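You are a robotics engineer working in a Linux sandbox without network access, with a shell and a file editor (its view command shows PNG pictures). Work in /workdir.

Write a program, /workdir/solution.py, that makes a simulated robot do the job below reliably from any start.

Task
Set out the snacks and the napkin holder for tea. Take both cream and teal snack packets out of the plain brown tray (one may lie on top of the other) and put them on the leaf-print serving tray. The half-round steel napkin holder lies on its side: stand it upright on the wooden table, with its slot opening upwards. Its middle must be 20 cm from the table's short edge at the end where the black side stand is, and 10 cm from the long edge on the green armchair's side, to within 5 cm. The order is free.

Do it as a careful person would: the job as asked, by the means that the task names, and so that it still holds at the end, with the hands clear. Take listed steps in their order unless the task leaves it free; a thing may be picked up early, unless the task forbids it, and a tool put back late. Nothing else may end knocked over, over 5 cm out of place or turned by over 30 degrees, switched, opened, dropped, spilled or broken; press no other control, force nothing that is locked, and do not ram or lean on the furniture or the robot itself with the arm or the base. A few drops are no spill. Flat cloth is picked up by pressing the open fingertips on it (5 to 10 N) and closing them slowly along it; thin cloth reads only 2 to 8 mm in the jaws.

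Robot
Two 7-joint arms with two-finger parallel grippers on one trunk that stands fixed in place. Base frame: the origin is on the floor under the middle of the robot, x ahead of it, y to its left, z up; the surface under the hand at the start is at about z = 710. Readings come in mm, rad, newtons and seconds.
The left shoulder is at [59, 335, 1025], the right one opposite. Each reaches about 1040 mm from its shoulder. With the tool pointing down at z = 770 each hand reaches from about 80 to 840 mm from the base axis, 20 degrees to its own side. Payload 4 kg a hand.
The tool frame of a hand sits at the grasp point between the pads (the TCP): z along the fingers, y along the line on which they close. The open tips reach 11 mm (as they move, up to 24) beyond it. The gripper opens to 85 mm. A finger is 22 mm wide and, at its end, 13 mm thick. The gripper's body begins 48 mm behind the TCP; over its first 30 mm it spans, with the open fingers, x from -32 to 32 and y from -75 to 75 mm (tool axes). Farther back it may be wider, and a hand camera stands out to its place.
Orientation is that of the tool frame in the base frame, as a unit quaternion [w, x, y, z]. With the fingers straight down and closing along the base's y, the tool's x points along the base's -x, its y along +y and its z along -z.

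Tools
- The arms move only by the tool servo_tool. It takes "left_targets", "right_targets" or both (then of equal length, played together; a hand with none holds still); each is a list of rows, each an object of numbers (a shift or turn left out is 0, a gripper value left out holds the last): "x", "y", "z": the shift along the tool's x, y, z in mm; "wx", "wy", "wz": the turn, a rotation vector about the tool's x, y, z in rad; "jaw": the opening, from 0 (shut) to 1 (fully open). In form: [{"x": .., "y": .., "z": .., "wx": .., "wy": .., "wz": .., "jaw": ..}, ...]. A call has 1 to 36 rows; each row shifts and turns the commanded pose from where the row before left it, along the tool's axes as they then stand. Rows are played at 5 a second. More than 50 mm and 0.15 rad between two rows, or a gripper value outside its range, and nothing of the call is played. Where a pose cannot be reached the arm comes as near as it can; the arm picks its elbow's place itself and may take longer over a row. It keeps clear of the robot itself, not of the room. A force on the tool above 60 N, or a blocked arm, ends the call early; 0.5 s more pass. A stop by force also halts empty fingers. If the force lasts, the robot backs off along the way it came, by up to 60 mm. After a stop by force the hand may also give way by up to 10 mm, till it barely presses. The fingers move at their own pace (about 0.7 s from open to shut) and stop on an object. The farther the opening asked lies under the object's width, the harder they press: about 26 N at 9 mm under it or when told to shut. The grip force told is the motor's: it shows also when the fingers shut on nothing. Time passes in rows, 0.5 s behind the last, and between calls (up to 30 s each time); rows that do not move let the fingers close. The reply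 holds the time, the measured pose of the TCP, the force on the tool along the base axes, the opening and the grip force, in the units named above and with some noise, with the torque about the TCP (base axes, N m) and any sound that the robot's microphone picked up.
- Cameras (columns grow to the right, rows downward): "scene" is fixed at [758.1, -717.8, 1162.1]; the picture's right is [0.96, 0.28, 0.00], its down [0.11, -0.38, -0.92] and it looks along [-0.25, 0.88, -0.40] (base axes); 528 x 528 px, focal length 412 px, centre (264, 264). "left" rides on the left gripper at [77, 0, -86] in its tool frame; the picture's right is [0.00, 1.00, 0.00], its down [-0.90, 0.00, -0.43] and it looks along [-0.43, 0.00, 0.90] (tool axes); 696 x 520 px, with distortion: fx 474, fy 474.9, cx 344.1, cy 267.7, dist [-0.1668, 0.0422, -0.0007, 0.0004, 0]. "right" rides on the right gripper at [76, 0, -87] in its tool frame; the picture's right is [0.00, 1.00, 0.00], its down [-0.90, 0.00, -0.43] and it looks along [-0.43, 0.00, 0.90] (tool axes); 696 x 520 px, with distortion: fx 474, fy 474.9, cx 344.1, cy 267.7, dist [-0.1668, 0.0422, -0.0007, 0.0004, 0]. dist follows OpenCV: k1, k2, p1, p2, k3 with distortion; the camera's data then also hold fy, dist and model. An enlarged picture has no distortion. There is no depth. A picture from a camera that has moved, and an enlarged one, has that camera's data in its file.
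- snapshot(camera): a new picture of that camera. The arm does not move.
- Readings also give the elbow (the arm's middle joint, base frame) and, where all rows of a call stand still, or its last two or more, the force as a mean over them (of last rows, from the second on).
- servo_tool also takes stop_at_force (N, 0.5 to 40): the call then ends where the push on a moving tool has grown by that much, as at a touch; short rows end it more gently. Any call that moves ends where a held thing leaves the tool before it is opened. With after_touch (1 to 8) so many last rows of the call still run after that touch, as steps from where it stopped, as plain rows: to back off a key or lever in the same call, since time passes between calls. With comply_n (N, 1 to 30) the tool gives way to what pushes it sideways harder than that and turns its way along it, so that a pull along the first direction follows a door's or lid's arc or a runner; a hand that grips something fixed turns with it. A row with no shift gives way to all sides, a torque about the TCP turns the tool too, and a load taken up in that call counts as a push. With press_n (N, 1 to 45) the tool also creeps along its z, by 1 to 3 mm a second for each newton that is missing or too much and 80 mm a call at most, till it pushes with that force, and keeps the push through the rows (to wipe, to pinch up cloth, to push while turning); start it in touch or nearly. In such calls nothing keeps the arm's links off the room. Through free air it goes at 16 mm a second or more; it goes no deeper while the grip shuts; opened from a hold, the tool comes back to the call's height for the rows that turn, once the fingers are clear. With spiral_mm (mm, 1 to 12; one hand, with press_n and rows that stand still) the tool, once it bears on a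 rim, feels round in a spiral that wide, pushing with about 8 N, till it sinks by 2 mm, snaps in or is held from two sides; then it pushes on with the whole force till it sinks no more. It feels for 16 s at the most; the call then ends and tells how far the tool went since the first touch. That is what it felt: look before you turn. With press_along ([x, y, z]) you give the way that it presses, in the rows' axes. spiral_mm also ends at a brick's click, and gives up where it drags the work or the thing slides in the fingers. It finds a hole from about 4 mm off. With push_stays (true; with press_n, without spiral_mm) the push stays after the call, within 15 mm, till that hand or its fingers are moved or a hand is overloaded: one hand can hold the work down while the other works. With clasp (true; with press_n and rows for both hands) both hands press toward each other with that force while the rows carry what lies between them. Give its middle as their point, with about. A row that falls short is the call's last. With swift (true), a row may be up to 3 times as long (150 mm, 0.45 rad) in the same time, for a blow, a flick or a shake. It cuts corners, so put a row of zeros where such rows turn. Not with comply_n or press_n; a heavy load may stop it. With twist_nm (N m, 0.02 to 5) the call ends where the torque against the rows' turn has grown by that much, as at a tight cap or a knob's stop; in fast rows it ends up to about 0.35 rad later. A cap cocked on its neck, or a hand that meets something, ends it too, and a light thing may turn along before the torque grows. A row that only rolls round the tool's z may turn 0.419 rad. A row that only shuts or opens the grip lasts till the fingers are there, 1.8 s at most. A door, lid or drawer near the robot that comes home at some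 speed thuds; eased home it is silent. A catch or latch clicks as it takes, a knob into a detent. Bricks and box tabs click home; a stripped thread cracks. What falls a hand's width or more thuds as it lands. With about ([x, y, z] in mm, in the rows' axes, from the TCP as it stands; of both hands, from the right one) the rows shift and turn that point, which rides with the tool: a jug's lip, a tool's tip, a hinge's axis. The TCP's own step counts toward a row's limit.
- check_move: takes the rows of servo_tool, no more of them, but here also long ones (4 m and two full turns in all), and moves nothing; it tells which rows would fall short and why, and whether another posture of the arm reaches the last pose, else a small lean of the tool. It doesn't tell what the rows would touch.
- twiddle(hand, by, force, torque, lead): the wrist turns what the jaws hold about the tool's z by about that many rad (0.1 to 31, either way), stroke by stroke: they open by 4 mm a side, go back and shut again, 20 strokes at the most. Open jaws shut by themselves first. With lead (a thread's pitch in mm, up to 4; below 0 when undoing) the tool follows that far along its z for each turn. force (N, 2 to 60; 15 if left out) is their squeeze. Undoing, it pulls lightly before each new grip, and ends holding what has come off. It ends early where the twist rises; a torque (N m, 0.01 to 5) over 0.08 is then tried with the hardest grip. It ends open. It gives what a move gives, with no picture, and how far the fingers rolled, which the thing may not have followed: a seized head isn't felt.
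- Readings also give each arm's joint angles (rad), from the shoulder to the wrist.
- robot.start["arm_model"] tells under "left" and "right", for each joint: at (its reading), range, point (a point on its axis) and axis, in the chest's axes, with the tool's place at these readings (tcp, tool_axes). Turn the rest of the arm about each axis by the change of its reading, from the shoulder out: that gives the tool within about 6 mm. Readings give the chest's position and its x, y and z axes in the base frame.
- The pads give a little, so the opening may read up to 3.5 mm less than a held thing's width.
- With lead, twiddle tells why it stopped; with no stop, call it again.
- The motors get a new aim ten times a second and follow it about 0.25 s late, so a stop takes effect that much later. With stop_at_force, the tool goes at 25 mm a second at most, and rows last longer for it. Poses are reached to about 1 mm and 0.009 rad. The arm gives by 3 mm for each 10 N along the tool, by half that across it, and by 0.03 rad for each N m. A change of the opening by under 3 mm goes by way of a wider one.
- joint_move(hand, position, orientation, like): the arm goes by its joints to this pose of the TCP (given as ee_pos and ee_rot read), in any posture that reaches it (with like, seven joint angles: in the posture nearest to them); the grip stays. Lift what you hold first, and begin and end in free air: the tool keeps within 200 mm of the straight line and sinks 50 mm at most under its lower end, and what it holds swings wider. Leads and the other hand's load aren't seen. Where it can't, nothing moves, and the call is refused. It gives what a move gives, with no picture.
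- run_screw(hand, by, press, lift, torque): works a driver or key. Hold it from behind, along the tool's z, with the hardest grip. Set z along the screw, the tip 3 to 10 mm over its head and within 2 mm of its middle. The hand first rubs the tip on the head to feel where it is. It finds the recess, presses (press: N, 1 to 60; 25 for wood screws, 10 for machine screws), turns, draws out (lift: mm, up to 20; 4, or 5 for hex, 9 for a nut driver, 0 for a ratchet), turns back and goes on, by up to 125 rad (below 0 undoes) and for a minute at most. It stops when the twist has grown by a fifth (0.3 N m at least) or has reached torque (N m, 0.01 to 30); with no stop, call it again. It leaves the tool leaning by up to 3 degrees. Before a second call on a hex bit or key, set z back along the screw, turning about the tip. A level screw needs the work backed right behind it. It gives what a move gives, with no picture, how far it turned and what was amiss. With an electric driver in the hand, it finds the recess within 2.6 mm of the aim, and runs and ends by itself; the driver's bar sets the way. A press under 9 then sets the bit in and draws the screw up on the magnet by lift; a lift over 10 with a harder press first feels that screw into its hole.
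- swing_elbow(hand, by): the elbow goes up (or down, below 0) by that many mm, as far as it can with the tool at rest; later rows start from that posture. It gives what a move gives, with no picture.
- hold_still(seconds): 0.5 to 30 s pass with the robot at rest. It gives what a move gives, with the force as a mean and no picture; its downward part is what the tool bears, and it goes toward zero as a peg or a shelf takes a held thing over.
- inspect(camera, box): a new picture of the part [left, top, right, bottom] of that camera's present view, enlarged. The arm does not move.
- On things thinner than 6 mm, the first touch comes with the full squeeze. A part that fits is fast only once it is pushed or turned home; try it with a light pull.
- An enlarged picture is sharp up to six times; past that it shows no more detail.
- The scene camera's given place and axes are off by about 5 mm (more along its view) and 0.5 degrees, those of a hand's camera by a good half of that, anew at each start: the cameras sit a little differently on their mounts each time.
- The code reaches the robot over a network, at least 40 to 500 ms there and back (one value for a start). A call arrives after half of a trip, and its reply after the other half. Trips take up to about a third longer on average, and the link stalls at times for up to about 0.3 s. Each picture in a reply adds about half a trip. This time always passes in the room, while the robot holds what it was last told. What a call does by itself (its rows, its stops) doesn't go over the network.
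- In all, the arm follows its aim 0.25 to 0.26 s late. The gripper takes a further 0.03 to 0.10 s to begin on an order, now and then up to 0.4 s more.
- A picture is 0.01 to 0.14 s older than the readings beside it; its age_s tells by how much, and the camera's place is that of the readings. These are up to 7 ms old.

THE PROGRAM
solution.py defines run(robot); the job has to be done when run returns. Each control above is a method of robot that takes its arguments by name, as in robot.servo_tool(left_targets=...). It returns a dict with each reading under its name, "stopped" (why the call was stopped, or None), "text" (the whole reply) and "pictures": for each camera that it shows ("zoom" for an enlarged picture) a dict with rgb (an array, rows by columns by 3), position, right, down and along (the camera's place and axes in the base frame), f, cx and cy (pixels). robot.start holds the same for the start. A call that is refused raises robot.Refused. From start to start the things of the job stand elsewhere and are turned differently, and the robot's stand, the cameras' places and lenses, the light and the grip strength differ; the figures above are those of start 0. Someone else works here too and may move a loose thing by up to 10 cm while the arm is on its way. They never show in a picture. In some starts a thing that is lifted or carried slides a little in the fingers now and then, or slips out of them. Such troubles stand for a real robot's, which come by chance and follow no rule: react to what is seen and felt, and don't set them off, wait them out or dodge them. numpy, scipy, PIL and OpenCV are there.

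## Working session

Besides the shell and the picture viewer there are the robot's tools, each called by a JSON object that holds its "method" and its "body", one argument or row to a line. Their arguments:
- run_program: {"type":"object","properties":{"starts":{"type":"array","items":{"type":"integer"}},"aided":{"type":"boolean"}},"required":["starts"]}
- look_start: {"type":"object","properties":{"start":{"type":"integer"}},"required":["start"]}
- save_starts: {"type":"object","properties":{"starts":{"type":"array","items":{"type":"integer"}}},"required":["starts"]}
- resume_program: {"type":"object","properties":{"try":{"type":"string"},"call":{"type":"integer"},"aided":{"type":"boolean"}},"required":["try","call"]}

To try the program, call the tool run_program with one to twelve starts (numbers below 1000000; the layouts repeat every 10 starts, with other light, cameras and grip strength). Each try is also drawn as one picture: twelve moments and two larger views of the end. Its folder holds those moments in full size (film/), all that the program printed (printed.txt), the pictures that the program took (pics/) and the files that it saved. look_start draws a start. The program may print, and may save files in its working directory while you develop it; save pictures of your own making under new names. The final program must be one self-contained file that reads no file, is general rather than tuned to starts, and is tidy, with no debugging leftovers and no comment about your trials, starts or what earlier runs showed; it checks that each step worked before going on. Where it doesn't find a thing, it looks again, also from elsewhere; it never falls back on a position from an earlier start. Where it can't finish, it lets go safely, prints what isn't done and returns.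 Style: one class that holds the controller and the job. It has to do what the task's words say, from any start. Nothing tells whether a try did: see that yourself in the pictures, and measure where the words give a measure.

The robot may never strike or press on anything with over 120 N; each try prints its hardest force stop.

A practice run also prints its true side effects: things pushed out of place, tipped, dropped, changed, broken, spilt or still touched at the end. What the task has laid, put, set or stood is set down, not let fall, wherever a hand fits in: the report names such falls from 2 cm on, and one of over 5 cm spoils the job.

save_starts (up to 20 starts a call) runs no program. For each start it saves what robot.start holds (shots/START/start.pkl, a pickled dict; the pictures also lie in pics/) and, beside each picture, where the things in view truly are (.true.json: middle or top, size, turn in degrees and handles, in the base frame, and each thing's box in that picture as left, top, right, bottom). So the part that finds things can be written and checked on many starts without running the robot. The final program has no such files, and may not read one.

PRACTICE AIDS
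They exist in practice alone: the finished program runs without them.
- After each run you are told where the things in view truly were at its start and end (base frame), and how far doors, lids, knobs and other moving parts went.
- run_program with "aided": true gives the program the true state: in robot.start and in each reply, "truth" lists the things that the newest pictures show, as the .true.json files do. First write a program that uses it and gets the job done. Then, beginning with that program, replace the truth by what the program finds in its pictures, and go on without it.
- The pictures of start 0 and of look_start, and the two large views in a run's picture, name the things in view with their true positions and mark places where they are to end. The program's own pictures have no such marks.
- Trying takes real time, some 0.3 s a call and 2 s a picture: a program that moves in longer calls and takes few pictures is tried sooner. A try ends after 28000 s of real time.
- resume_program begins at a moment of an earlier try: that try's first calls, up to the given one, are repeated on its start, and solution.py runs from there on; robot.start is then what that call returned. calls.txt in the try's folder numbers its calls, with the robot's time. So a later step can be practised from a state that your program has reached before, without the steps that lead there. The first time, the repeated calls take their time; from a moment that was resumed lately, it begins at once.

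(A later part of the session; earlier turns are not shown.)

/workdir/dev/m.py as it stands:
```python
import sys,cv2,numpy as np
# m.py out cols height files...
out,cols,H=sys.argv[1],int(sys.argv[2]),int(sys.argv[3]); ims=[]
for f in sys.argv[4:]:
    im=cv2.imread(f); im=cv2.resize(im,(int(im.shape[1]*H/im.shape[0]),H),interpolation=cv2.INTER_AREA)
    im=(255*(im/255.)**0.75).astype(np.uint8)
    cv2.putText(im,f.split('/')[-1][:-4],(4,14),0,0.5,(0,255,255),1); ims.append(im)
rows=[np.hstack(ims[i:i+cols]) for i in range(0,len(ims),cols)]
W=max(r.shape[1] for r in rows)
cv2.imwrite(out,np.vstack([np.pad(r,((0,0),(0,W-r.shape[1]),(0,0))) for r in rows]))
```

{"method": "run_program", "body": {
  "starts": [120,121,122,123,124,125,133,127,128,129,130,143],
  "aided": true
}}

```text
start 120: the program ran to its end; ended at 121 s after 46 calls; force stops 0; side effects: none; picture: runs/018_start120/film.png
truly, at the start (base frame, mm): snack packet middle [661.0, 178.0, 742.0], turned 89.0 degrees; serving tray top [436.0, -147.0, 713.0], turned -179.0 degrees; snack packet middle [661.0, 177.0, 723.0], turned 90.0 degrees; napkin holder middle [621.0, 304.0, 725.0], turned 39.0 degrees; leaf-print serving tray middle [436.0, -147.0, 718.0], turned -179.0 degrees; brown tray middle [722.0, 230.0, 731.0], turned -90.0 degrees; tea cup middle [776.0, 232.0, 743.0], turned 10.0 degrees; tea cup middle [824.0, 205.0, 743.0], turned 80.0 degrees; tea cup middle [820.0, 277.0, 743.0], turned -92.0 degrees; tea cup middle [866.0, 251.0, 743.0], turned 87.0 degrees
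truly, at the end (base frame, mm): snack packet middle [659.0, 180.0, 738.0]; serving tray top [436.0, -147.0, 713.0], turned -179.0 degrees; snack packet middle [661.0, 177.0, 722.0]; napkin holder middle [882.0, -151.0, 748.0], turned -167.0 degrees; brown tray middle [722.0, 230.0, 731.0], turned -90.0 degrees; tea cup middle [776.0, 232.0, 743.0], turned 10.0 degrees; tea cup middle [820.0, 277.0, 743.0], turned -92.0 degrees; tea cup middle [824.0, 205.0, 743.0], turned 80.0 degrees; tea cup middle [866.0, 251.0, 743.0], turned 87.0 degrees
Trying again: injected slip
stood True

start 121: the program ran to its end; ended at 280 s after 118 calls; force stops 0; side effects: none; picture: runs/018_start121/film.png
truly, at the start (base frame, mm): snack packet middle [611.0, 178.0, 742.0], turned 89.0 degrees; serving tray top [326.0, -312.0, 713.0], turned -80.0 degrees; snack packet middle [611.0, 177.0, 723.0], turned 90.0 degrees; napkin holder middle [571.0, 304.0, 725.0], turned 39.0 degrees; brown tray middle [672.0, 231.0, 731.0], turned -90.0 degrees; tea cup middle [726.0, 233.0, 743.0], turned 10.0 degrees; leaf-print serving tray middle [326.0, -312.0, 718.0], turned -80.0 degrees; tea cup middle [774.0, 205.0, 743.0], turned 80.0 degrees; tea cup middle [770.0, 278.0, 743.0], turned -92.0 degrees; placemat middle [658.0, -525.0, 710.0]; tea cup middle [815.0, 251.0, 743.0], turned 87.0 degrees
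truly, at the end (base frame, mm): snack packet middle [608.0, 181.0, 746.0], turned 89.0 degrees; serving tray top [326.0, -312.0, 713.0], turned -80.0 degrees; snack packet middle [611.0, 177.0, 723.0], turned 89.0 degrees; napkin holder middle [532.0, 203.0, 740.0], turned 82.0 degrees; brown tray middle [669.0, 231.0, 731.0], turned -90.0 degrees; tea cup middle [723.0, 233.0, 743.0], turned 10.0 degrees; leaf-print serving tray middle [326.0, -312.0, 718.0], turned -80.0 degrees; tea cup middle [771.0, 205.0, 743.0], turned 80.0 degrees; tea cup middle [767.0, 277.0, 743.0], turned -92.0 degrees; tea cup middle [812.0, 251.0, 743.0], turned 87.0 degrees; placemat middle [658.0, -525.0, 710.0]
Trying again: injected slip
Trying again: the fingers do not get down beside the napkin holder
Trying again: the fingers do not get down beside the napkin holder
Trying again: the fingers do not get down beside the napkin holder
Trying again: the fingers do not get down beside the napkin holder
Trying again: the fingers do not get down beside the napkin holder
Trying again: the fingers do not get down beside the napkin holder
Trying again: the fingers do not get down beside the napkin holder
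stood False

start 122: the program ran to its end; ended at 171 s after 56 calls; force stops 0; side effects: napkin holder was let fall 3 cm into its place; picture: runs/018_start122/film.png
truly, at the start (base frame, mm): snack packet middle [611.0, 228.0, 742.0], turned 89.0 degrees; serving tray top [380.0, -209.0, 713.0], turned 82.0 degrees; snack packet middle [611.0, 227.0, 723.0], turned 90.0 degrees; napkin holder middle [571.0, 354.0, 725.0], turned 39.0 degrees; brown tray middle [672.0, 280.0, 731.0], turned -90.0 degrees; leaf-print serving tray middle [380.0, -209.0, 718.0], turned 82.0 degrees; tea cup middle [726.0, 282.0, 743.0], turned 10.0 degrees; tea cup middle [774.0, 255.0, 743.0], turned 80.0 degrees; tea cup middle [770.0, 327.0, 743.0], turned -92.0 degrees
truly, at the end (base frame, mm): snack packet middle [611.0, 228.0, 742.0], turned 89.0 degrees; serving tray top [380.0, -209.0, 713.0], turned 82.0 degrees; snack packet middle [611.0, 227.0, 723.0], turned 90.0 degrees; napkin holder middle [566.0, 194.0, 762.0], turned 102.0 degrees; brown tray middle [672.0, 280.0, 731.0], turned -90.0 degrees; leaf-print serving tray middle [380.0, -209.0, 718.0], turned 82.0 degrees; tea cup middle [726.0, 282.0, 743.0], turned 10.0 degrees; tea cup middle [774.0, 255.0, 743.0], turned 80.0 degrees; tea cup middle [770.0, 327.0, 743.0], turned -92.0 degrees; tea cup middle [816.0, 301.0, 743.0], turned 87.0 degrees; placemat middle [657.0, -475.0, 710.0]
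Trying again: stopped in row 6 (left hand): the held thing left the tool
Trying again: injected slip
Trying again: the thing to be picked up is no longer where it was seen
Trying again: the thing to be picked up is no longer where it was seen
Trying again: the thing to be picked up is no longer where it was seen
Trying again: the thing to be picked up is no longer where it was seen
Trying again: the thing to be picked up is no longer where it was seen
Trying again: the thing to be picked up is no longer where it was seen
stood False

start 123: the program ran to its end; ended at 119 s after 48 calls; force stops 0; side effects: napkin holder was let fall 2 cm into its place; picture: runs/018_start123/film.png
truly, at the start (base frame, mm): snack packet middle [661.0, 178.0, 742.0], turned 89.0 degrees; serving tray top [544.0, -134.0, 713.0], turned -177.0 degrees; snack packet middle [661.0, 177.0, 723.0], turned 90.0 degrees; napkin holder middle [621.0, 304.0, 725.0], turned 39.0 degrees; leaf-print serving tray middle [544.0, -134.0, 718.0], turned -177.0 degrees; brown tray middle [722.0, 230.0, 731.0], turned -90.0 degrees; tea cup middle [776.0, 232.0, 743.0], turned 10.0 degrees; tea cup middle [820.0, 277.0, 743.0], turned -92.0 degrees; tea cup middle [824.0, 205.0, 743.0], turned 80.0 degrees
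truly, at the end (base frame, mm): snack packet middle [661.0, 178.0, 742.0], turned 89.0 degrees; serving tray top [544.0, -134.0, 713.0], turned -177.0 degrees; snack packet middle [661.0, 177.0, 723.0], turned 90.0 degrees; napkin holder middle [624.0, 87.0, 763.0], turned 107.0 degrees; leaf-print serving tray middle [544.0, -134.0, 718.0], turned -177.0 degrees; brown tray middle [722.0, 230.0, 731.0], turned -90.0 degrees; tea cup middle [776.0, 232.0, 743.0], turned 10.0 degrees; tea cup middle [824.0, 205.0, 743.0], turned 80.0 degrees; tea cup middle [820.0, 277.0, 743.0], turned -92.0 degrees; tea cup middle [866.0, 251.0, 743.0], turned 87.0 degrees; placemat middle [707.0, -525.0, 710.0]
Trying again: injected slip
Trying again: the thing to be picked up is no longer where it was seen
Trying again: the thing to be picked up is no longer where it was seen
Trying again: the thing to be picked up is no longer where it was seen
Trying again: the thing to be picked up is no longer where it was seen
Trying again: the thing to be picked up is no longer where it was seen
Trying again: the thing to be picked up is no longer where it was seen
Trying again: the thing to be picked up is no longer where it was seen
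stood False

start 124: the program ran to its end; ended at 412 s after 140 calls; force stops 0; side effects: none; picture: runs/018_start124/film.png
truly, at the start (base frame, mm): snack packet middle [661.0, 178.0, 742.0], turned 89.0 degrees; serving tray top [399.0, -288.0, 713.0], turned -75.0 degrees; snack packet middle [661.0, 177.0, 723.0], turned 90.0 degrees; napkin holder middle [621.0, 304.0, 725.0], turned 39.0 degrees; leaf-print serving tray middle [399.0, -288.0, 718.0], turned -75.0 degrees; brown tray middle [722.0, 231.0, 731.0], turned -90.0 degrees; tea cup middle [776.0, 233.0, 743.0], turned 10.0 degrees; tea cup middle [824.0, 205.0, 743.0], turned 80.0 degrees; tea cup middle [820.0, 278.0, 743.0], turned -92.0 degrees
truly, at the end (base frame, mm): snack packet middle [661.0, 178.0, 742.0], turned 89.0 degrees; serving tray top [399.0, -288.0, 713.0], turned -75.0 degrees; snack packet middle [661.0, 177.0, 723.0], turned 90.0 degrees; napkin holder middle [880.0, -150.0, 748.0], turned -167.0 degrees; tea cup middle [824.0, 205.0, 743.0], turned 80.0 degrees; brown tray middle [722.0, 231.0, 731.0], turned -90.0 degrees; tea cup middle [776.0, 233.0, 743.0], turned 10.0 degrees; tea cup middle [865.0, 251.0, 743.0], turned 87.0 degrees; placemat middle [708.0, -525.0, 710.0]; tea cup middle [820.0, 278.0, 743.0], turned -92.0 degrees; leaf-print serving tray middle [399.0, -288.0, 718.0], turned -75.0 degrees
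Trying again: injected slip
Trying again: stopped in row 6 (left hand): the held thing left the tool
Trying again: stopped in row 6 (left hand): the held thing left the tool
Trying again: a finger met the napkin holder's edge
Trying again: stopped in row 12 (left hand): the held thing left the tool
Trying again: stopped in row 6 (right hand): the held thing left the tool
stood False

start 125: the program ran to its end; ended at 157 s after 50 calls; force stops 0; side effects: none; picture: runs/018_start125/film.png
truly, at the start (base frame, mm): snack packet middle [611.0, 178.0, 742.0], turned 89.0 degrees; serving tray top [315.0, -451.0, 713.0], turned -90.0 degrees; snack packet middle [611.0, 177.0, 723.0], turned 90.0 degrees; napkin holder middle [571.0, 304.0, 725.0], turned 39.0 degrees; placemat middle [657.0, -525.0, 710.0]; leaf-print serving tray middle [315.0, -451.0, 718.0], turned -90.0 degrees; brown tray middle [672.0, 230.0, 731.0], turned -90.0 degrees; tea cup middle [726.0, 232.0, 743.0], turned 10.0 degrees
truly, at the end (base frame, mm): snack packet middle [611.0, 178.0, 742.0], turned 89.0 degrees; serving tray top [315.0, -451.0, 713.0], turned -90.0 degrees; snack packet middle [611.0, 177.0, 723.0], turned 90.0 degrees; napkin holder middle [826.0, -153.0, 748.0], turned -167.0 degrees; tea cup middle [726.0, 232.0, 743.0], turned 10.0 degrees; brown tray middle [672.0, 230.0, 731.0], turned -90.0 degrees; tea cup middle [770.0, 277.0, 743.0], turned -92.0 degrees; tea cup middle [774.0, 205.0, 743.0], turned 80.0 degrees; tea cup middle [816.0, 251.0, 743.0], turned 87.0 degrees
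Trying again: injected slip
stood True

start 133: the program ran to its end; ended at 274 s after 90 calls; force stops 0; side effects: none; picture: runs/018_start133/film.png
truly, at the start (base frame, mm): snack packet middle [661.0, 178.0, 742.0], turned 89.0 degrees; serving tray top [544.0, -134.0, 713.0], turned -177.0 degrees; snack packet middle [661.0, 177.0, 723.0], turned 90.0 degrees; napkin holder middle [621.0, 304.0, 725.0], turned 39.0 degrees; leaf-print serving tray middle [544.0, -134.0, 718.0], turned -177.0 degrees; brown tray middle [722.0, 230.0, 731.0], turned -90.0 degrees; tea cup middle [776.0, 232.0, 743.0], turned 10.0 degrees; tea cup middle [820.0, 277.0, 743.0], turned -92.0 degrees; tea cup middle [824.0, 205.0, 743.0], turned 80.0 degrees; tea cup middle [866.0, 251.0, 743.0], turned 87.0 degrees
truly, at the end (base frame, mm): snack packet middle [661.0, 178.0, 742.0], turned 89.0 degrees; serving tray top [544.0, -134.0, 713.0], turned -177.0 degrees; snack packet middle [661.0, 177.0, 723.0], turned 90.0 degrees; napkin holder middle [548.0, -127.0, 725.0], turned -178.0 degrees; leaf-print serving tray middle [544.0, -134.0, 718.0], turned -177.0 degrees; placemat middle [707.0, -525.0, 710.0]; brown tray middle [722.0, 230.0, 731.0], turned -90.0 degrees; tea cup middle [776.0, 232.0, 743.0], turned 10.0 degrees; tea cup middle [824.0, 205.0, 743.0], turned 80.0 degrees
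Trying again: injected slip
Trying again: the thing to be picked up is no longer where it was seen
Trying again: the thing to be picked up is no longer where it was seen
Trying again: the thing to be picked up is no longer where it was seen
Trying again: the thing to be picked up is no longer where it was seen
Trying again: the thing to be picked up is no longer where it was seen
Trying again: the thing to be picked up is no longer where it was seen
stood False

start 127: the program ran to its end; ended at 225 s after 85 calls; force stops 0; side effects: none; picture: runs/018_start127/film.png
truly, at the start (base frame, mm): snack packet middle [661.0, 178.0, 742.0], turned 89.0 degrees; serving tray top [437.0, -159.0, 713.0], turned 89.0 degrees; snack packet middle [661.0, 177.0, 723.0], turned 90.0 degrees; napkin holder middle [621.0, 304.0, 725.0], turned 39.0 degrees; leaf-print serving tray middle [437.0, -159.0, 718.0], turned 89.0 degrees; brown tray middle [722.0, 230.0, 731.0], turned -90.0 degrees; tea cup middle [776.0, 232.0, 743.0], turned 10.0 degrees
truly, at the end (base frame, mm): snack packet middle [661.0, 178.0, 742.0], turned 89.0 degrees; serving tray top [437.0, -159.0, 713.0], turned 89.0 degrees; snack packet middle [661.0, 177.0, 723.0], turned 90.0 degrees; napkin holder middle [880.0, -154.0, 748.0], turned -168.0 degrees; brown tray middle [722.0, 230.0, 731.0], turned -90.0 degrees; tea cup middle [776.0, 232.0, 743.0], turned 10.0 degrees; tea cup middle [824.0, 205.0, 743.0], turned 80.0 degrees; tea cup middle [866.0, 251.0, 743.0], turned 87.0 degrees
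Trying again: injected slip
Trying again: the fingers do not get down beside the napkin holder
stood True

start 128: the program ran to its end; ended at 127 s after 46 calls; force stops 0; side effects: none; picture: runs/018_start128/film.png
truly, at the start (base frame, mm): snack packet middle [611.0, 228.0, 742.0], turned 89.0 degrees; serving tray top [390.0, -161.0, 713.0], turned 88.0 degrees; snack packet middle [611.0, 227.0, 723.0], turned 90.0 degrees; napkin holder middle [571.0, 354.0, 725.0], turned 39.0 degrees; leaf-print serving tray middle [390.0, -161.0, 718.0], turned 88.0 degrees; brown tray middle [672.0, 280.0, 731.0], turned -90.0 degrees; tea cup middle [726.0, 282.0, 743.0], turned 10.0 degrees; tea cup middle [770.0, 327.0, 743.0], turned -92.0 degrees; tea cup middle [774.0, 255.0, 743.0], turned 80.0 degrees; tea cup middle [816.0, 301.0, 743.0], turned 87.0 degrees; placemat middle [657.0, -475.0, 710.0]
truly, at the end (base frame, mm): snack packet middle [611.0, 228.0, 742.0], turned 89.0 degrees; serving tray top [390.0, -161.0, 713.0], turned 88.0 degrees; snack packet middle [611.0, 227.0, 723.0], turned 90.0 degrees; napkin holder middle [834.0, -98.0, 748.0], turned -163.0 degrees; tea cup middle [726.0, 282.0, 743.0], turned 10.0 degrees; brown tray middle [672.0, 280.0, 731.0], turned -90.0 degrees; tea cup middle [774.0, 255.0, 743.0], turned 80.0 degrees; tea cup middle [770.0, 327.0, 743.0], turned -92.0 degrees; tea cup middle [816.0, 301.0, 743.0], turned 87.0 degrees
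Trying again: injected slip
stood True

start 129: the program ran to its end; ended at 118 s after 46 calls; force stops 0; side effects: none; picture: runs/018_start129/film.png
truly, at the start (base frame, mm): snack packet middle [611.0, 228.0, 742.0], turned 89.0 degrees; serving tray top [342.0, -347.0, 713.0], turned -78.0 degrees; snack packet middle [611.0, 227.0, 723.0], turned 90.0 degrees; napkin holder middle [571.0, 354.0, 725.0], turned 39.0 degrees; brown tray middle [672.0, 280.0, 731.0], turned -90.0 degrees; leaf-print serving tray middle [342.0, -347.0, 718.0], turned -78.0 degrees; tea cup middle [726.0, 282.0, 743.0], turned 10.0 degrees; tea cup middle [774.0, 255.0, 743.0], turned 80.0 degrees; tea cup middle [770.0, 327.0, 743.0], turned -92.0 degrees; placemat middle [657.0, -475.0, 710.0]
truly, at the end (base frame, mm): snack packet middle [611.0, 228.0, 742.0], turned 89.0 degrees; serving tray top [342.0, -347.0, 713.0], turned -78.0 degrees; snack packet middle [611.0, 227.0, 723.0], turned 90.0 degrees; napkin holder middle [837.0, -97.0, 748.0], turned -163.0 degrees; tea cup middle [726.0, 282.0, 743.0], turned 10.0 degrees; brown tray middle [672.0, 280.0, 731.0], turned -90.0 degrees; tea cup middle [774.0, 255.0, 743.0], turned 80.0 degrees; tea cup middle [770.0, 327.0, 743.0], turned -92.0 degrees; tea cup middle [816.0, 301.0, 743.0], turned 87.0 degrees
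Trying again: injected slip
stood True

start 130: the program ran to its end; ended at 89 s after 31 calls; force stops 0; side effects: none; picture: runs/018_start130/film.png
truly, at the start (base frame, mm): snack packet middle [661.0, 178.0, 742.0], turned 89.0 degrees; serving tray top [436.0, -147.0, 713.0], turned -179.0 degrees; snack packet middle [661.0, 177.0, 723.0], turned 90.0 degrees; napkin holder middle [621.0, 304.0, 725.0], turned 39.0 degrees; brown tray middle [722.0, 230.0, 731.0], turned -90.0 degrees; leaf-print serving tray middle [436.0, -147.0, 718.0], turned -179.0 degrees; tea cup middle [776.0, 232.0, 743.0], turned 10.0 degrees; tea cup middle [824.0, 205.0, 743.0], turned 80.0 degrees; tea cup middle [820.0, 277.0, 743.0], turned -92.0 degrees; tea cup middle [866.0, 251.0, 743.0], turned 87.0 degrees
truly, at the end (base frame, mm): snack packet middle [661.0, 178.0, 742.0], turned 89.0 degrees; serving tray top [436.0, -147.0, 713.0], turned -179.0 degrees; snack packet middle [661.0, 177.0, 723.0], turned 90.0 degrees; napkin holder middle [883.0, -150.0, 748.0], turned -167.0 degrees; brown tray middle [722.0, 230.0, 731.0], turned -90.0 degrees; tea cup middle [776.0, 232.0, 743.0], turned 10.0 degrees; tea cup middle [820.0, 277.0, 743.0], turned -92.0 degrees; tea cup middle [824.0, 205.0, 743.0], turned 80.0 degrees; tea cup middle [866.0, 251.0, 743.0], turned 87.0 degrees
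stood True

start 143: the program ran to its end; ended at 176 s after 50 calls; force stops 0; side effects: none; picture: runs/018_start143/film.png
truly, at the start (base frame, mm): snack packet middle [661.0, 178.0, 742.0], turned 89.0 degrees; serving tray top [544.0, -134.0, 713.0], turned -177.0 degrees; snack packet middle [661.0, 177.0, 723.0], turned 90.0 degrees; napkin holder middle [621.0, 304.0, 725.0], turned 39.0 degrees; leaf-print serving tray middle [544.0, -134.0, 718.0], turned -177.0 degrees; brown tray middle [722.0, 230.0, 731.0], turned -90.0 degrees; tea cup middle [776.0, 232.0, 743.0], turned 10.0 degrees; tea cup middle [820.0, 277.0, 743.0], turned -92.0 degrees; tea cup middle [824.0, 205.0, 743.0], turned 80.0 degrees; tea cup middle [866.0, 251.0, 743.0], turned 87.0 degrees
truly, at the end (base frame, mm): snack packet middle [661.0, 178.0, 742.0], turned 89.0 degrees; serving tray top [544.0, -134.0, 713.0], turned -178.0 degrees; snack packet middle [661.0, 177.0, 723.0], turned 90.0 degrees; napkin holder middle [684.0, 13.0, 748.0], turned 143.0 degrees; brown tray middle [722.0, 230.0, 731.0], turned -90.0 degrees; tea cup middle [776.0, 232.0, 743.0], turned 10.0 degrees; leaf-print serving tray middle [544.0, -134.0, 718.0], turned -178.0 degrees; tea cup middle [824.0, 205.0, 743.0], turned 80.0 degrees; tea cup middle [820.0, 277.0, 743.0], turned -92.0 degrees; tea cup middle [866.0, 251.0, 743.0], turned 87.0 degrees
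Trying again: injected slip
Trying again: the thing to be picked up is no longer where it was seen
Trying again: the thing to be picked up is no longer where it was seen
Trying again: the thing to be picked up is no longer where it was seen
Trying again: the thing to be picked up is no longer where it was seen
Trying again: the thing to be picked up is no longer where it was seen
Trying again: the thing to be picked up is no longer where it was seen
Trying again: the thing to be picked up is no longer where it was seen
stood False
```

```bash
cd /workdir; grep -v truth runs/018_start124/log.txt | sed -e 's/ el \[[^]]*\]//' | grep -E "carry|grip<|find .* (lying|upright).*\[\(|FAULT|close_on|set_down" | cut -c1-135; grep -v truth runs/018_start122/log.txt | sed -e 's/ el \[[^]]*\]//' | grep -B2 "left the tool" | cut -c1-135
```

```text
  25.5    find 3 lying [1.26, 1.3] [([622.0, 302.0, 735.0], 218.0)]
  41.8    find 4 lying [1.25, 1.28, 0.68] [([621.0, 306.0, 735.0], 218.0)]
  46.2    find 5 lying [1.25, 1.26, 0.48] [([620.0, 305.0, 735.0], 219.0)]
  55.7 l grip<take_lying [621. 304. 733.] F [0.4, -0.3, 0.2] M0.05 o 75.9 g 33.4 
  57.9 l move<carry [620. 303. 795.] F [0.1, -0.3, -1.0] M0.02 o 75.9 g 32.5 
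  61.0 l move<carry [619.  57. 796.] F [0.3, -0.3, -1.3] M0.04 o 75.9 g 32.2 
  61.0 FAULT ('Hy', 5)
  64.0 l move<carry<pass_over [620.  58. 796.] F [-0.6, 0.6, 0.5] M0.04 o 85.4 g 0.1 
  65.2 l grip<let_go [620.  58. 796.] F [1.3, 0.1, -0.8] M0.03 o 85.4 g 0.0 
  71.2    find 6 lying [1.26, 1.26] [([603.0, 28.0, 735.0], 315.0)]
  83.6    find 7 lying [1.04, 1.06, 0.6] [([606.0, 29.0, 735.0], 313.0)]
  88.0    find 8 lying [0.95, 0.92, 0.45] [([609.0, 30.0, 735.0], 311.0)]
  97.5 l grip<take_lying [610.  28. 730.] F [-0.2, -0.6, 0.6] M0.04 o 80.4 g 31.9 
 100.0 l move<carry [609.  31. 795.] F [-0.6, 0.1, -0.1] M0.02 o 59.9 g 0.1 6 (left hand): the held thing left the tool; the comman
 101.4 l grip<let_go [609.  31. 795.] F [-0.6, 0.2, 0.8] M0.03 o 84.8 g 0.1 
 106.3    find 9 lying [1.26, 1.3] [([603.0, 28.0, 735.0], 314.0)]
 128.4    find 10 lying [1.04, 1.06, 0.62] [([606.0, 28.0, 735.0], 313.0)]
 132.6    find 11 lying [0.95, 0.93, 0.44] [([608.0, 29.0, 735.0], 311.0)]
 141.5 l grip<take_lying [609.  29. 732.] F [-0.8, 0.3, 2.1] M0.04 o 79.8 g 33.3 
 144.5 l move<carry [610.  30. 793.] F [-0.9, -1.1, 0.3] M0.05 o 60.7 g 0.0 6 (left hand): the held thing left the tool; the comman
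 146.0 l grip<let_go [610.  30. 793.] F [-0.1, -0.5, -0.5] M0.02 o 84.9 g 0.1 
 150.9    find 12 lying [1.27, 1.28] [([599.0, 28.0, 735.0], 316.0)]
 170.4    find 13 lying [1.09, 1.09, 0.52] [([602.0, 28.0, 735.0], 314.0)]
 174.2    find 14 lying [0.91, 0.91, 0.42] [([606.0, 30.0, 735.0], 312.0)]
 183.0 l grip<take_lying [606.  29. 731.] F [-0.5, -0.5, -0.2] M0.01 o 80.1 g 33.1 
 185.1 l move<carry [608.  28. 794.] F [0.1, -0.3, -0.3] M0.01 o 80.1 g 32.7 
 188.6 l move<carry [ 687. -117.  793.] F [0.2, 0.1, -0.2] M0.04 o 79.1 g 29.8 
 198.4 r move<close_on_faces [ 615. -150.  811.] F [1.5, -0.2, 0.9] M0.03 o 52.7 g 0.0 
 200.1 r move<close_on_faces [ 619. -147.  806.] F [-0.4, -0.6, 0.8] M0.09 o 52.7 g 0.0 4 (right hand): the force on the tool changed b
 201.7 r grip<let_go [ 619. -147.  806.] F [1.0, -1.3, 0.6] M0.02 o 83.3 g 0.1 
 222.9 l move<set_down [607.  29. 732.] F [-1.4, -2.3, 2.7] M0.06 o 79.1 g 29.1 
 224.7 l grip<set_down [607.  29. 732.] F [0.1, -0.3, -0.3] M0.05 o 85.5 g 0.1 
 231.0    find 15 lying [1.28, 1.29] [([603.0, 28.0, 735.0], 312.0)]
 251.0    find 16 lying [1.07, 1.05, 0.64] [([606.0, 28.0, 735.0], 311.0)]
 255.3    find 17 lying [0.91, 0.87, 0.45] [([608.0, 30.0, 735.0], 309.0)]
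 263.8 l grip<take_lying [610.  30. 732.] F [1.0, -0.9, 1.3] M0.09 o 80.6 g 33.3 
 266.0 l move<carry [607.  31. 794.] F [-0.5, -0.6, -2.6] M0.02 o 80.6 g 33.0 
 270.4 l move<carry [ 690. -116.  792.] F [-0.3, 0.7, -0.5] M0.03 o 60.3 g 0.1 12 (left hand): the held thing left the tool; the comma
 271.8 l grip<let_go [ 690. -116.  792.] F [-0.2, 0.2, 0.1] M0.02 o 85.3 g 0.0 
 282.5    find 18 lying [1.26, 1.3] [([696.0, -198.0, 735.0], 354.0)]
 286.7    find 19 lying [1.29, 1.29, 0.53] [([697.0, -198.0, 735.0], 354.0)]
 290.9    find 20 lying [1.26, 1.24, 0.44] [([697.0, -198.0, 735.0], 354.0)]
 299.7 r grip<take_lying [ 698. -199.  729.] F [-0.3, -0.5, 1.8] M0.17 o 75.8 g 33.6 
 302.1 r move<carry [ 697. -198.  795.] F [0.3, -1.2, -0.4] M0.01 o 60.4 g 0.0 6 (right hand): the held thing left the tool; the comma
 303.8 r grip<let_go [ 697. -198.  795.] F [0.4, -0.4, -0.2] M0.03 o 85.3 g 0.0 
 308.7    find 21 lying [1.28, 1.29] [([696.0, -196.0, 735.0], 356.0)]
 313.2    find 22 lying [1.3, 1.28, 0.52] [([697.0, -196.0, 735.0], 356.0)]
 316.8    find 23 lying [1.26, 1.24, 0.42] [([696.0, -196.0, 735.0], 356.0)]
 326.2 r grip<take_lying [ 697. -197.  730.] F [0.0, -1.0, 1.7] M0.15 o 76.1 g 33.0 
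 328.3 r move<carry [ 696. -197.  794.] F [0.3, 0.6, 0.5] M0.05 o 76.1 g 32.8 
 330.7 r move<carry [644. -21. 795.] F [-0.6, 0.3, -1.2] M0.04 o 75.7 g 31.0 
 335.5 r move<set_down [652. -19. 732.] F [-0.5, -0.2, 0.1] M0.08 o 75.7 g 31.1 19 (right hand): the force on the tool changed by as mu
 336.9 r grip<set_down [651. -20. 732.] F [-0.1, 0.4, -0.8] M0.04 o 85.2 g 0.1 
 343.2    find 24 lying [1.22, 1.29] [([649.0, -19.0, 735.0], -2.0)]
 364.3    find 25 lying [1.29, 1.3, 0.48] [([647.0, -22.0, 735.0], -2.0)]
 367.9    find 26 lying [1.24, 1.13, 0.3] [([651.0, -20.0, 735.0], 1.0)]
 376.9 l grip<take_lying [651. -17. 730.] F [-0.8, -0.3, 3.2] M0.18 o 76.2 g 32.7 
 379.1 l move<carry [650. -20. 795.] F [-0.4, 0.2, -0.1] M0.02 o 76.2 g 32.8 
 381.6 l move<carry [ 690. -118.  791.] F [-0.3, 0.9, -1.3] M0.06 o 76.2 g 32.9 
 391.5 r move<close_on_faces [ 614. -153.  810.] F [-0.8, -0.9, 0.4] M0.04 o 52.5 g 0.0 
 394.7 r move<close_on_faces [ 643. -122.  787.] F [1.3, 0.2, 1.0] M0.04 o 52.5 g 0.1 
 396.9 r grip<close_on_faces [ 644. -125.  786.] F [1.0, -3.4, 0.3] M0.17 o 22.9 g 32.2 
 398.7 l grip<pass_over [ 691. -116.  794.] F [-0.3, 0.7, -0.7] M0.01 o 85.4 g 0.1 
 403.7 r move<carry [ 838. -161.  772.] F [-0.1, -0.5, -0.8] M0.04 o 22.9 g 31.8 
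 406.5 r move<set_down [ 838. -160.  749.] F [0.5, 0.3, -0.8] M0.05 o 22.8 g 32.0 9 (right hand): the force on the tool changed by as m
 408.9 r grip<set_down [ 837. -160.  749.] F [0.5, -0.2, 0.6] M0.01 o 52.5 g 0.1 
  52.4 l move<take_lying [571. 353. 730.] F [0.2, 0.2, 0.7] M0.01 o 85.2 g 0.1 
  54.2 l grip<take_lying [571. 353. 731.] F [-0.4, -0.2, 0.1] M0.08 o 75.7 g 21.3 
  57.0 l move<carry [570. 354. 795.] F [-0.3, 0.8, -0.5] M0.04 o 60.9 g 0.0 6 (left hand): the held thing left the tool; the comman
```

```bash
cd /workdir; for s in 121 122 123 133 143 127; do echo == $s; grep -v truth runs/018_start$s/log.txt | sed -e 's/ el \[[^]]*\]//' | awk '/FAULT/{f=1} f' | grep -E "find|take_lying" | head -12| cut -c1-135; done
```

```text
== 121
  71.0 l travel<look<find_holder<holder_step [ 543.  202. 1089.] F [0.0, 0.2, -0.5] M0.05 o 85.1 g 0.1 
  71.0    find 6 lying [0.91, 0.85] [([535.0, 194.0, 735.0], 258.0)]
  78.7 l travel<take_lying<pass_over<holder_step [535. 194. 884.] F [0.2, 0.1, 0.4] M0.05 o 85.1 g 0.1 
  78.7    find 7 lying [0.95, 0.87, 0.51] [([533.0, 200.0, 735.0], 258.0)]
  82.8 l move<take_lying [535. 201. 805.] F [-0.3, -0.2, 0.3] M0.05 o 85.1 g 0.0 
  82.8    find 8 lying [0.88, 0.88, 0.37] [([535.0, 199.0, 735.0], 257.0)]
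  87.4 l move<take_lying [534. 198. 763.] F [-1.2, 0.3, 3.3] M0.15 o 85.1 g 0.1 
  88.8 l move<take_lying [534. 198. 763.] F [-1.0, 0.4, 1.5] M0.06 o 85.1 g 0.0 2 (left hand): the force on the tool changed by as much
  90.1 l move<take_lying [532. 201. 763.] F [1.0, 0.8, 0.1] M0.04 o 85.1 g 0.2 
  91.5 l move<take_lying [532. 200. 763.] F [-0.5, 0.7, 0.2] M0.06 o 85.1 g 0.0 2 (left hand): the force on the tool changed by as much
  92.8 l move<take_lying [528. 200. 763.] F [2.7, -0.5, 1.0] M0.07 o 85.1 g 0.4 
  94.1 l move<take_lying [528. 200. 763.] F [0.4, -0.2, -0.7] M0.04 o 85.1 g 0.3 2 (left hand): the force on the tool changed by as muc
== 122
 108.6 l travel<look<find_holder<holder_step [ 548.  196. 1090.] F [-0.2, -0.6, 0.0] M0.02 o 85.4 g 0.1 
 108.6    find 9 lying [0.87, 0.83] [([566.0, 182.0, 735.0], 287.0)]
 115.2 l travel<take_lying<pass_over<holder_step [566. 183. 885.] F [-1.0, 0.4, 0.1] M0.02 o 85.4 g 0.0 
 115.2    find 10 lying [0.72] []
 120.5 l travel<look<find_holder<holder_step [ 547.  197. 1090.] F [-0.8, -0.4, -0.1] M0.01 o 85.4 g 0.1 
 120.5    find 11 lying [0.88, 0.83] [([566.0, 182.0, 735.0], 287.0)]
 126.7 l travel<take_lying<pass_over<holder_step [567. 182. 885.] F [-0.2, -0.3, 0.1] M0.02 o 85.4 g 0.1 
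 126.7    find 12 lying [0.72] []
 131.9 l travel<look<find_holder<holder_step [ 548.  196. 1090.] F [0.2, -0.2, 0.3] M0.04 o 85.4 g 0.1 
 131.9    find 13 lying [0.89, 0.83] [([568.0, 184.0, 735.0], 283.0)]
 137.6 l travel<take_lying<pass_over<holder_step [569. 184. 885.] F [0.5, 0.5, 0.3] M0.04 o 85.4 g 0.1 
 137.6    find 14 lying [0.71] []
== 123
  63.5 l travel<look<find_holder<holder_step [ 594.  106. 1090.] F [0.1, -0.2, 0.2] M0.02 o 85.3 g 0.1 
  63.5    find 6 lying [0.92, 0.82] [([620.0, 76.0, 735.0], 295.0)]
  68.4 l travel<take_lying<pass_over<holder_step [619.  76. 884.] F [-0.2, -0.5, -0.1] M0.03 o 85.3 g 0.1 
  68.4    find 7 lying [0.65] []
  72.4 l travel<look<find_holder<holder_step [ 594.  106. 1090.] F [0.0, 0.8, -0.7] M0.02 o 85.3 g 0.1 
  72.4    find 8 lying [0.9, 0.82] [([621.0, 76.0, 735.0], 295.0)]
  77.6 l travel<take_lying<pass_over<holder_step [620.  76. 885.] F [-0.2, 0.1, -1.2] M0.04 o 85.3 g 0.1 
  77.6    find 9 lying [0.65] []
  81.6 l travel<look<find_holder<holder_step [ 594.  106. 1090.] F [-0.3, 0.0, 0.0] M0.04 o 85.3 g 0.0 
  81.6    find 10 lying [0.92, 0.83] [([620.0, 76.0, 735.0], 295.0)]
  86.3 l travel<take_lying<pass_over<holder_step [620.  76. 885.] F [-0.3, -0.3, -0.4] M0.02 o 85.3 g 0.1 
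  86.3    find 11 lying [0.65] []
== 133
  74.3 r travel<look<find_holder<holder_step [ 638.  -75. 1089.] F [0.4, -0.3, 0.2] M0.03 o 85.3 g 0.1 
  74.3    find 6 lying [1.11, 1.09] [([680.0, -28.0, 735.0], 343.0)]
  79.5 r travel<take_lying<bring_near<holder_step [680. -28. 884.] F [0.2, 0.6, 0.4] M0.01 o 85.3 g 0.1 
  79.5    find 7 lying [1.01, 0.95, 0.52] [([678.0, -29.0, 735.0], 343.0)]
  82.9 r move<take_lying [679. -30. 809.] F [0.7, 0.8, -0.7] M0.05 o 85.3 g 0.0 
  82.9    find 8 lying [0.92, 0.9, 0.4] [([682.0, -31.0, 735.0], 344.0)]
  86.5 r move<take_lying [681. -32. 759.] F [-0.7, 0.3, -0.9] M0.02 o 85.3 g 0.1 
  89.1 r move<take_lying [680. -34. 729.] F [-0.4, 0.7, 0.8] M0.04 o 85.3 g 0.1 
  90.7 r grip<take_lying [680. -34. 730.] F [-0.5, 0.3, 0.8] M0.06 o 77.7 g 23.6 
 106.0 r travel<look<find_holder<holder_step [ 512. -144. 1089.] F [0.5, -0.2, -0.4] M0.05 o 85.1 g 0.1 
 106.0    find 9 lying [0.8] []
 106.0    find 9 upright [0.7] []
== 143
  74.9 r travel<look<find_holder<holder_step [ 619.  -26. 1089.] F [0.4, 0.2, 0.1] M0.03 o 85.2 g 0.1 
  74.9    find 6 lying [0.71] []
  74.9    find 6 upright [0.87, 1.03] [([683.0, 13.0, 718.0], 142.0)]
  83.3    find 7 upright [0.77] []
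  90.5 r travel<look<find_holder<holder_step [ 619.  -26. 1089.] F [0.8, 0.5, 0.1] M0.04 o 85.2 g 0.1 
  90.5    find 8 lying [0.7] []
  90.5    find 8 upright [0.88, 1.02] [([683.0, 13.0, 718.0], 142.0)]
  98.6    find 9 upright [0.77] []
 105.8 r travel<look<find_holder<holder_step [ 619.  -26. 1089.] F [0.1, -0.5, -0.5] M0.03 o 85.2 g 0.1 
 105.8    find 10 lying [0.72] []
 105.8    find 10 upright [0.88, 1.03] [([683.0, 13.0, 718.0], 142.0)]
 113.7    find 11 upright [0.77] []
== 127
  76.2 r travel<look<find_holder<holder_step [ 657. -124. 1090.] F [-0.1, -0.7, -0.1] M0.03 o 85.4 g 0.0 
  76.2    find 6 lying [1.26, 1.31] [([690.0, -135.0, 735.0], 4.0)]
  80.0 r travel<take_lying<bring_near<holder_step [ 690. -135.  885.] F [0.4, -0.9, -0.3] M0.05 o 85.4 g 0.1 
  80.0    find 7 lying [1.25, 1.25, 0.45] [([690.0, -135.0, 735.0], 4.0)]
  83.3 r move<take_lying [ 689. -134.  804.] F [0.2, -0.4, -0.4] M0.07 o 85.4 g 0.0 
  83.3    find 8 lying [1.24, 1.17, 0.32] [([690.0, -135.0, 735.0], 4.0)]
  86.7 r move<take_lying [ 691. -134.  762.] F [0.4, -0.8, -0.4] M0.06 o 85.4 g 0.0 
  89.0 r move<take_lying [ 691. -134.  744.] F [-0.6, -0.2, 0.3] M0.06 o 85.4 g 0.5 7 (right hand): the force on the tool changed by as
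  90.2 r move<take_lying [ 691. -129.  763.] F [-0.3, 1.0, 0.3] M0.03 o 85.4 g 0.0 
  92.5 r move<take_lying [ 689. -131.  743.] F [-0.5, -1.2, 1.7] M0.07 o 85.4 g 0.6 8 (right hand): the force on the tool changed by as
  93.7 r move<take_lying [ 689. -125.  762.] F [-0.3, -0.2, 0.1] M0.02 o 85.4 g 0.0 
  96.1 r move<take_lying [ 690. -127.  744.] F [0.0, -0.7, -0.1] M0.01 o 85.4 g 0.5 8 (right hand): the force on the tool changed by as
```

```bash
cd /workdir/dev; R=../runs/018_start; python m.py v.png 4 300 ${R}121/x06.png ${R}121/x08.png ${R}122/x09.png ${R}122/x10.png ${R}123/x06.png ${R}123/x07.png ${R}124/x06.png ${R}124/x08.png ${R}133/x09.png ${R}143/x06.png ${R}143/x07.png ${R}127/x08.png
```

```text
(no output)
```

View /workdir/dev/v.png

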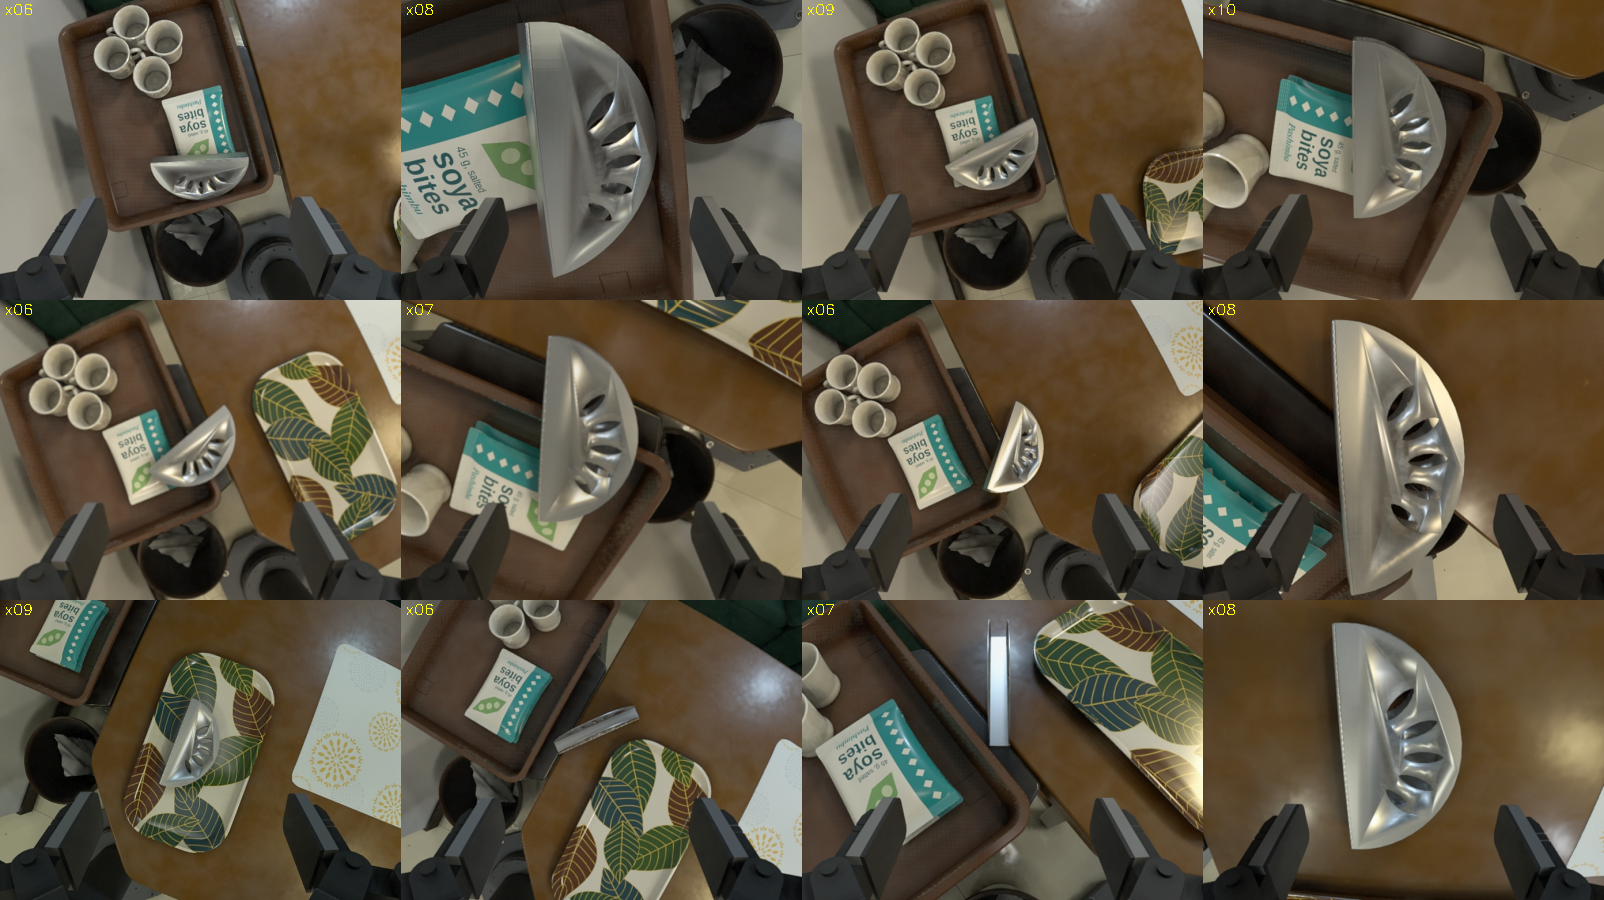

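```bash
cd /workdir; sed -e 's/ el \[[^]]*\]//' runs/018_start127/log.txt | awk '/FAULT/{f=1} f' | grep -E "truth|offset|take_lying" | sed -e "s/('snac[^)]*), //g" | head -34 | cut -c1-130; grep -h offset runs/01[68]*/log.txt | awk '{printf "%s ", $3}'; echo; grep -h "lying \[" runs/016*/log.txt | awk '{print $3,$5,$6}' | tr '\n' ';'
```

```text
  76.2    truth [('napk', 691, -134, 721, -176.0), ('leaf', 437, -159, 718, 89.0)]
  80.0 r travel<take_lying<bring_near<holder_step [ 690. -135.  885.] F [0.4, -0.9, -0.3] M0.05 o 85.4 g 0.1 
  80.0    truth [('napk', 691, -134, 721, -176.0), ('leaf', 437, -159, 718, 89.0)]
  83.3 r move<take_lying [ 689. -134.  804.] F [0.2, -0.4, -0.4] M0.07 o 85.4 g 0.0 
  83.3    truth [('napk', 691, -134, 721, -176.0), ('leaf', 437, -159, 718, 89.0)]
  83.3    offset 0.25
  86.7 r move<take_lying [ 691. -134.  762.] F [0.4, -0.8, -0.4] M0.06 o 85.4 g 0.0 
  89.0 r move<take_lying [ 691. -134.  744.] F [-0.6, -0.2, 0.3] M0.06 o 85.4 g 0.5 7 (right hand): the force on the tool changed 
  90.2 r move<take_lying [ 691. -129.  763.] F [-0.3, 1.0, 0.3] M0.03 o 85.4 g 0.0 
  92.5 r move<take_lying [ 689. -131.  743.] F [-0.5, -1.2, 1.7] M0.07 o 85.4 g 0.6 8 (right hand): the force on the tool changed 
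  93.7 r move<take_lying [ 689. -125.  762.] F [-0.3, -0.2, 0.1] M0.02 o 85.4 g 0.0 
  96.1 r move<take_lying [ 690. -127.  744.] F [0.0, -0.7, -0.1] M0.01 o 85.4 g 0.5 8 (right hand): the force on the tool changed 
 102.9    truth [('napk', 672, -48, 721, -178.0), ('leaf', 437, -159, 718, 89.0)]
 106.9 r travel<take_lying<bring_near<holder_step [671. -48. 885.] F [-0.5, -0.5, -0.7] M0.05 o 85.4 g 0.1 
 106.9    truth [('napk', 672, -48, 721, -178.0), ('leaf', 437, -159, 718, 89.0)]
 110.3 r move<take_lying [671. -49. 804.] F [-0.5, 0.3, 0.1] M0.05 o 85.4 g 0.0 
 110.3    truth [('napk', 672, -48, 721, -178.0), ('leaf', 437, -159, 718, 89.0)]
 110.3    offset -0.125
 113.7 r move<take_lying [671. -47. 763.] F [0.1, -0.3, -0.9] M0.05 o 85.4 g 0.1 
 116.5 r move<take_lying [671. -49. 730.] F [0.1, -0.6, 0.1] M0.03 o 85.4 g 0.2 
 118.3 r grip<take_lying [671. -48. 730.] F [-1.0, 0.0, 3.0] M0.26 o 75.7 g 42.7 
 136.0    truth [('napk', 438, -154, 725, -90.0), ('leaf', 437, -159, 718, 89.0)]
 139.0    truth [('napk', 438, -154, 725, -90.0), ('leaf', 437, -159, 718, 89.0)]
 139.0    truth [('napk', 438, -154, 725, -90.0), ('leaf', 437, -159, 718, 89.0)]
 144.5    truth [('napk', 438, -154, 725, -90.0), ('leaf', 437, -159, 718, 89.0)]
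 159.4 r travel<park<make_room<take_lying [ 520. -580. 1030.] F [0.2, 0.5, -0.1] M0.02 o 85.2 g 0.1 
 167.6 l travel<take_lying<pass_over<holder_step [ 436. -156.  885.] F [0.0, -0.1, 0.0] M0.04 o 85.5 g 0.1 
 167.6    truth [('napk', 438, -154, 725, -90.0), ('leaf', 437, -159, 718, 89.0)]
 171.4 l move<take_lying [ 441. -152.  804.] F [0.1, -0.1, 0.0] M0.05 o 85.5 g 0.1 
 171.4    truth [('napk', 438, -154, 725, -90.0), ('leaf', 437, -159, 718, 89.0)]
 171.4    offset 1.625
 175.0 l move<take_lying [ 439. -149.  762.] F [1.3, 0.4, 0.5] M0.01 o 85.5 g 0.1 
 177.6 l move<take_lying [ 440. -151.  731.] F [-0.4, 0.7, 0.4] M0.06 o 85.5 g 0.0 
 179.4 l grip<take_lying [ 440. -151.  731.] F [0.2, 0.7, -0.2] M0.07 o 76.1 g 42.9 
3.125 -3.5 -4.125 0.375 1.25 1.5 0.875 2.625 2.125 -0.75 -3.5 -0.375 0.0 0.0 -0.125 -0.125 -0.125 -0.375 -0.125 -0.25 -0.25 -0.125 0.25 -0.125 0.625 0.75 0.5 0.625 0.375 0.375 -1.625 -1.625 0.375 2.5 2.5 1.0 0.25 -0.125 1.625 0.375 -1.0 -0.375 0.25 -3.0 -1.0 
3 [1.24, 1.29];4 [1.26, 1.28];5 [1.25, 1.26];move<carry<take_lying 304. 795.];6 [0.66] [];20 [0.69] [];3 [1.22, 1.29];4 [1.27, 1.28];5 [1.26, 1.27];move<carry<take_lying 305. 795.];6 [0.63] [];20 [0.66] [];3 [1.21, 1.2];4 [1.23, 1.24];5 [1.24, 1.24];move<carry<take_lying 352. 795.];6 [0.69] [];20 [0.68] [];3 [1.22, 1.22];4 [1.25, 1.18];5 [1.22, 1.12];move<carry<take_lying 302. 795.];6 [0.69] [];20 [0.67] [];3 [1.24, 1.26];4 [1.25, 1.2];5 [1.22, 1.15];move<carry<take_lying 305. 794.];6 [0.67] [];20 [0.7] [];3 [1.15, 1.13];4 [1.19, 1.07];5 [1.16, 1.02];move<carry<take_lying 305. 794.];6 [0.65] [];24 [0.66] [];3 [1.18, 1.16];4 [1.19, 1.07];5 [1.16, 1.02];move<carry<take_lying 357. 795.];6 [0.64] [];24 [0.65] [];3 [1.27, 1.32];4 [1.26, 1.22];5 [1.24, 1.21];move<carry<take_lying 306. 795.];6 [0.69] [];20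 [0.67] [];3 [1.19, 1.21];4 [1.21, 1.13];5 [1.18, 1.06];move<carry<take_lying 357. 794.];6 [0.68] [];59 [0.68] [];3 [1.22, 1.25];4 [1.24, 1.2];5 [1.23, 1.16];move<carry<take_lying 355. 794.];6 [0.67] [];20 [0.69] [];3 [1.21, 1.16];4 [1.23, 1.13];5 [1.18, 1.04];move<carry<take_lying 304. 796.];6 [0.67] [];20 [0.67] [];3 [1.2, 1.31];4 [1.25, 1.26];5 [1.24, 1.11];move<carry<take_lying 303. 797.];6 [0.63] [];20 [0.63] [];
```

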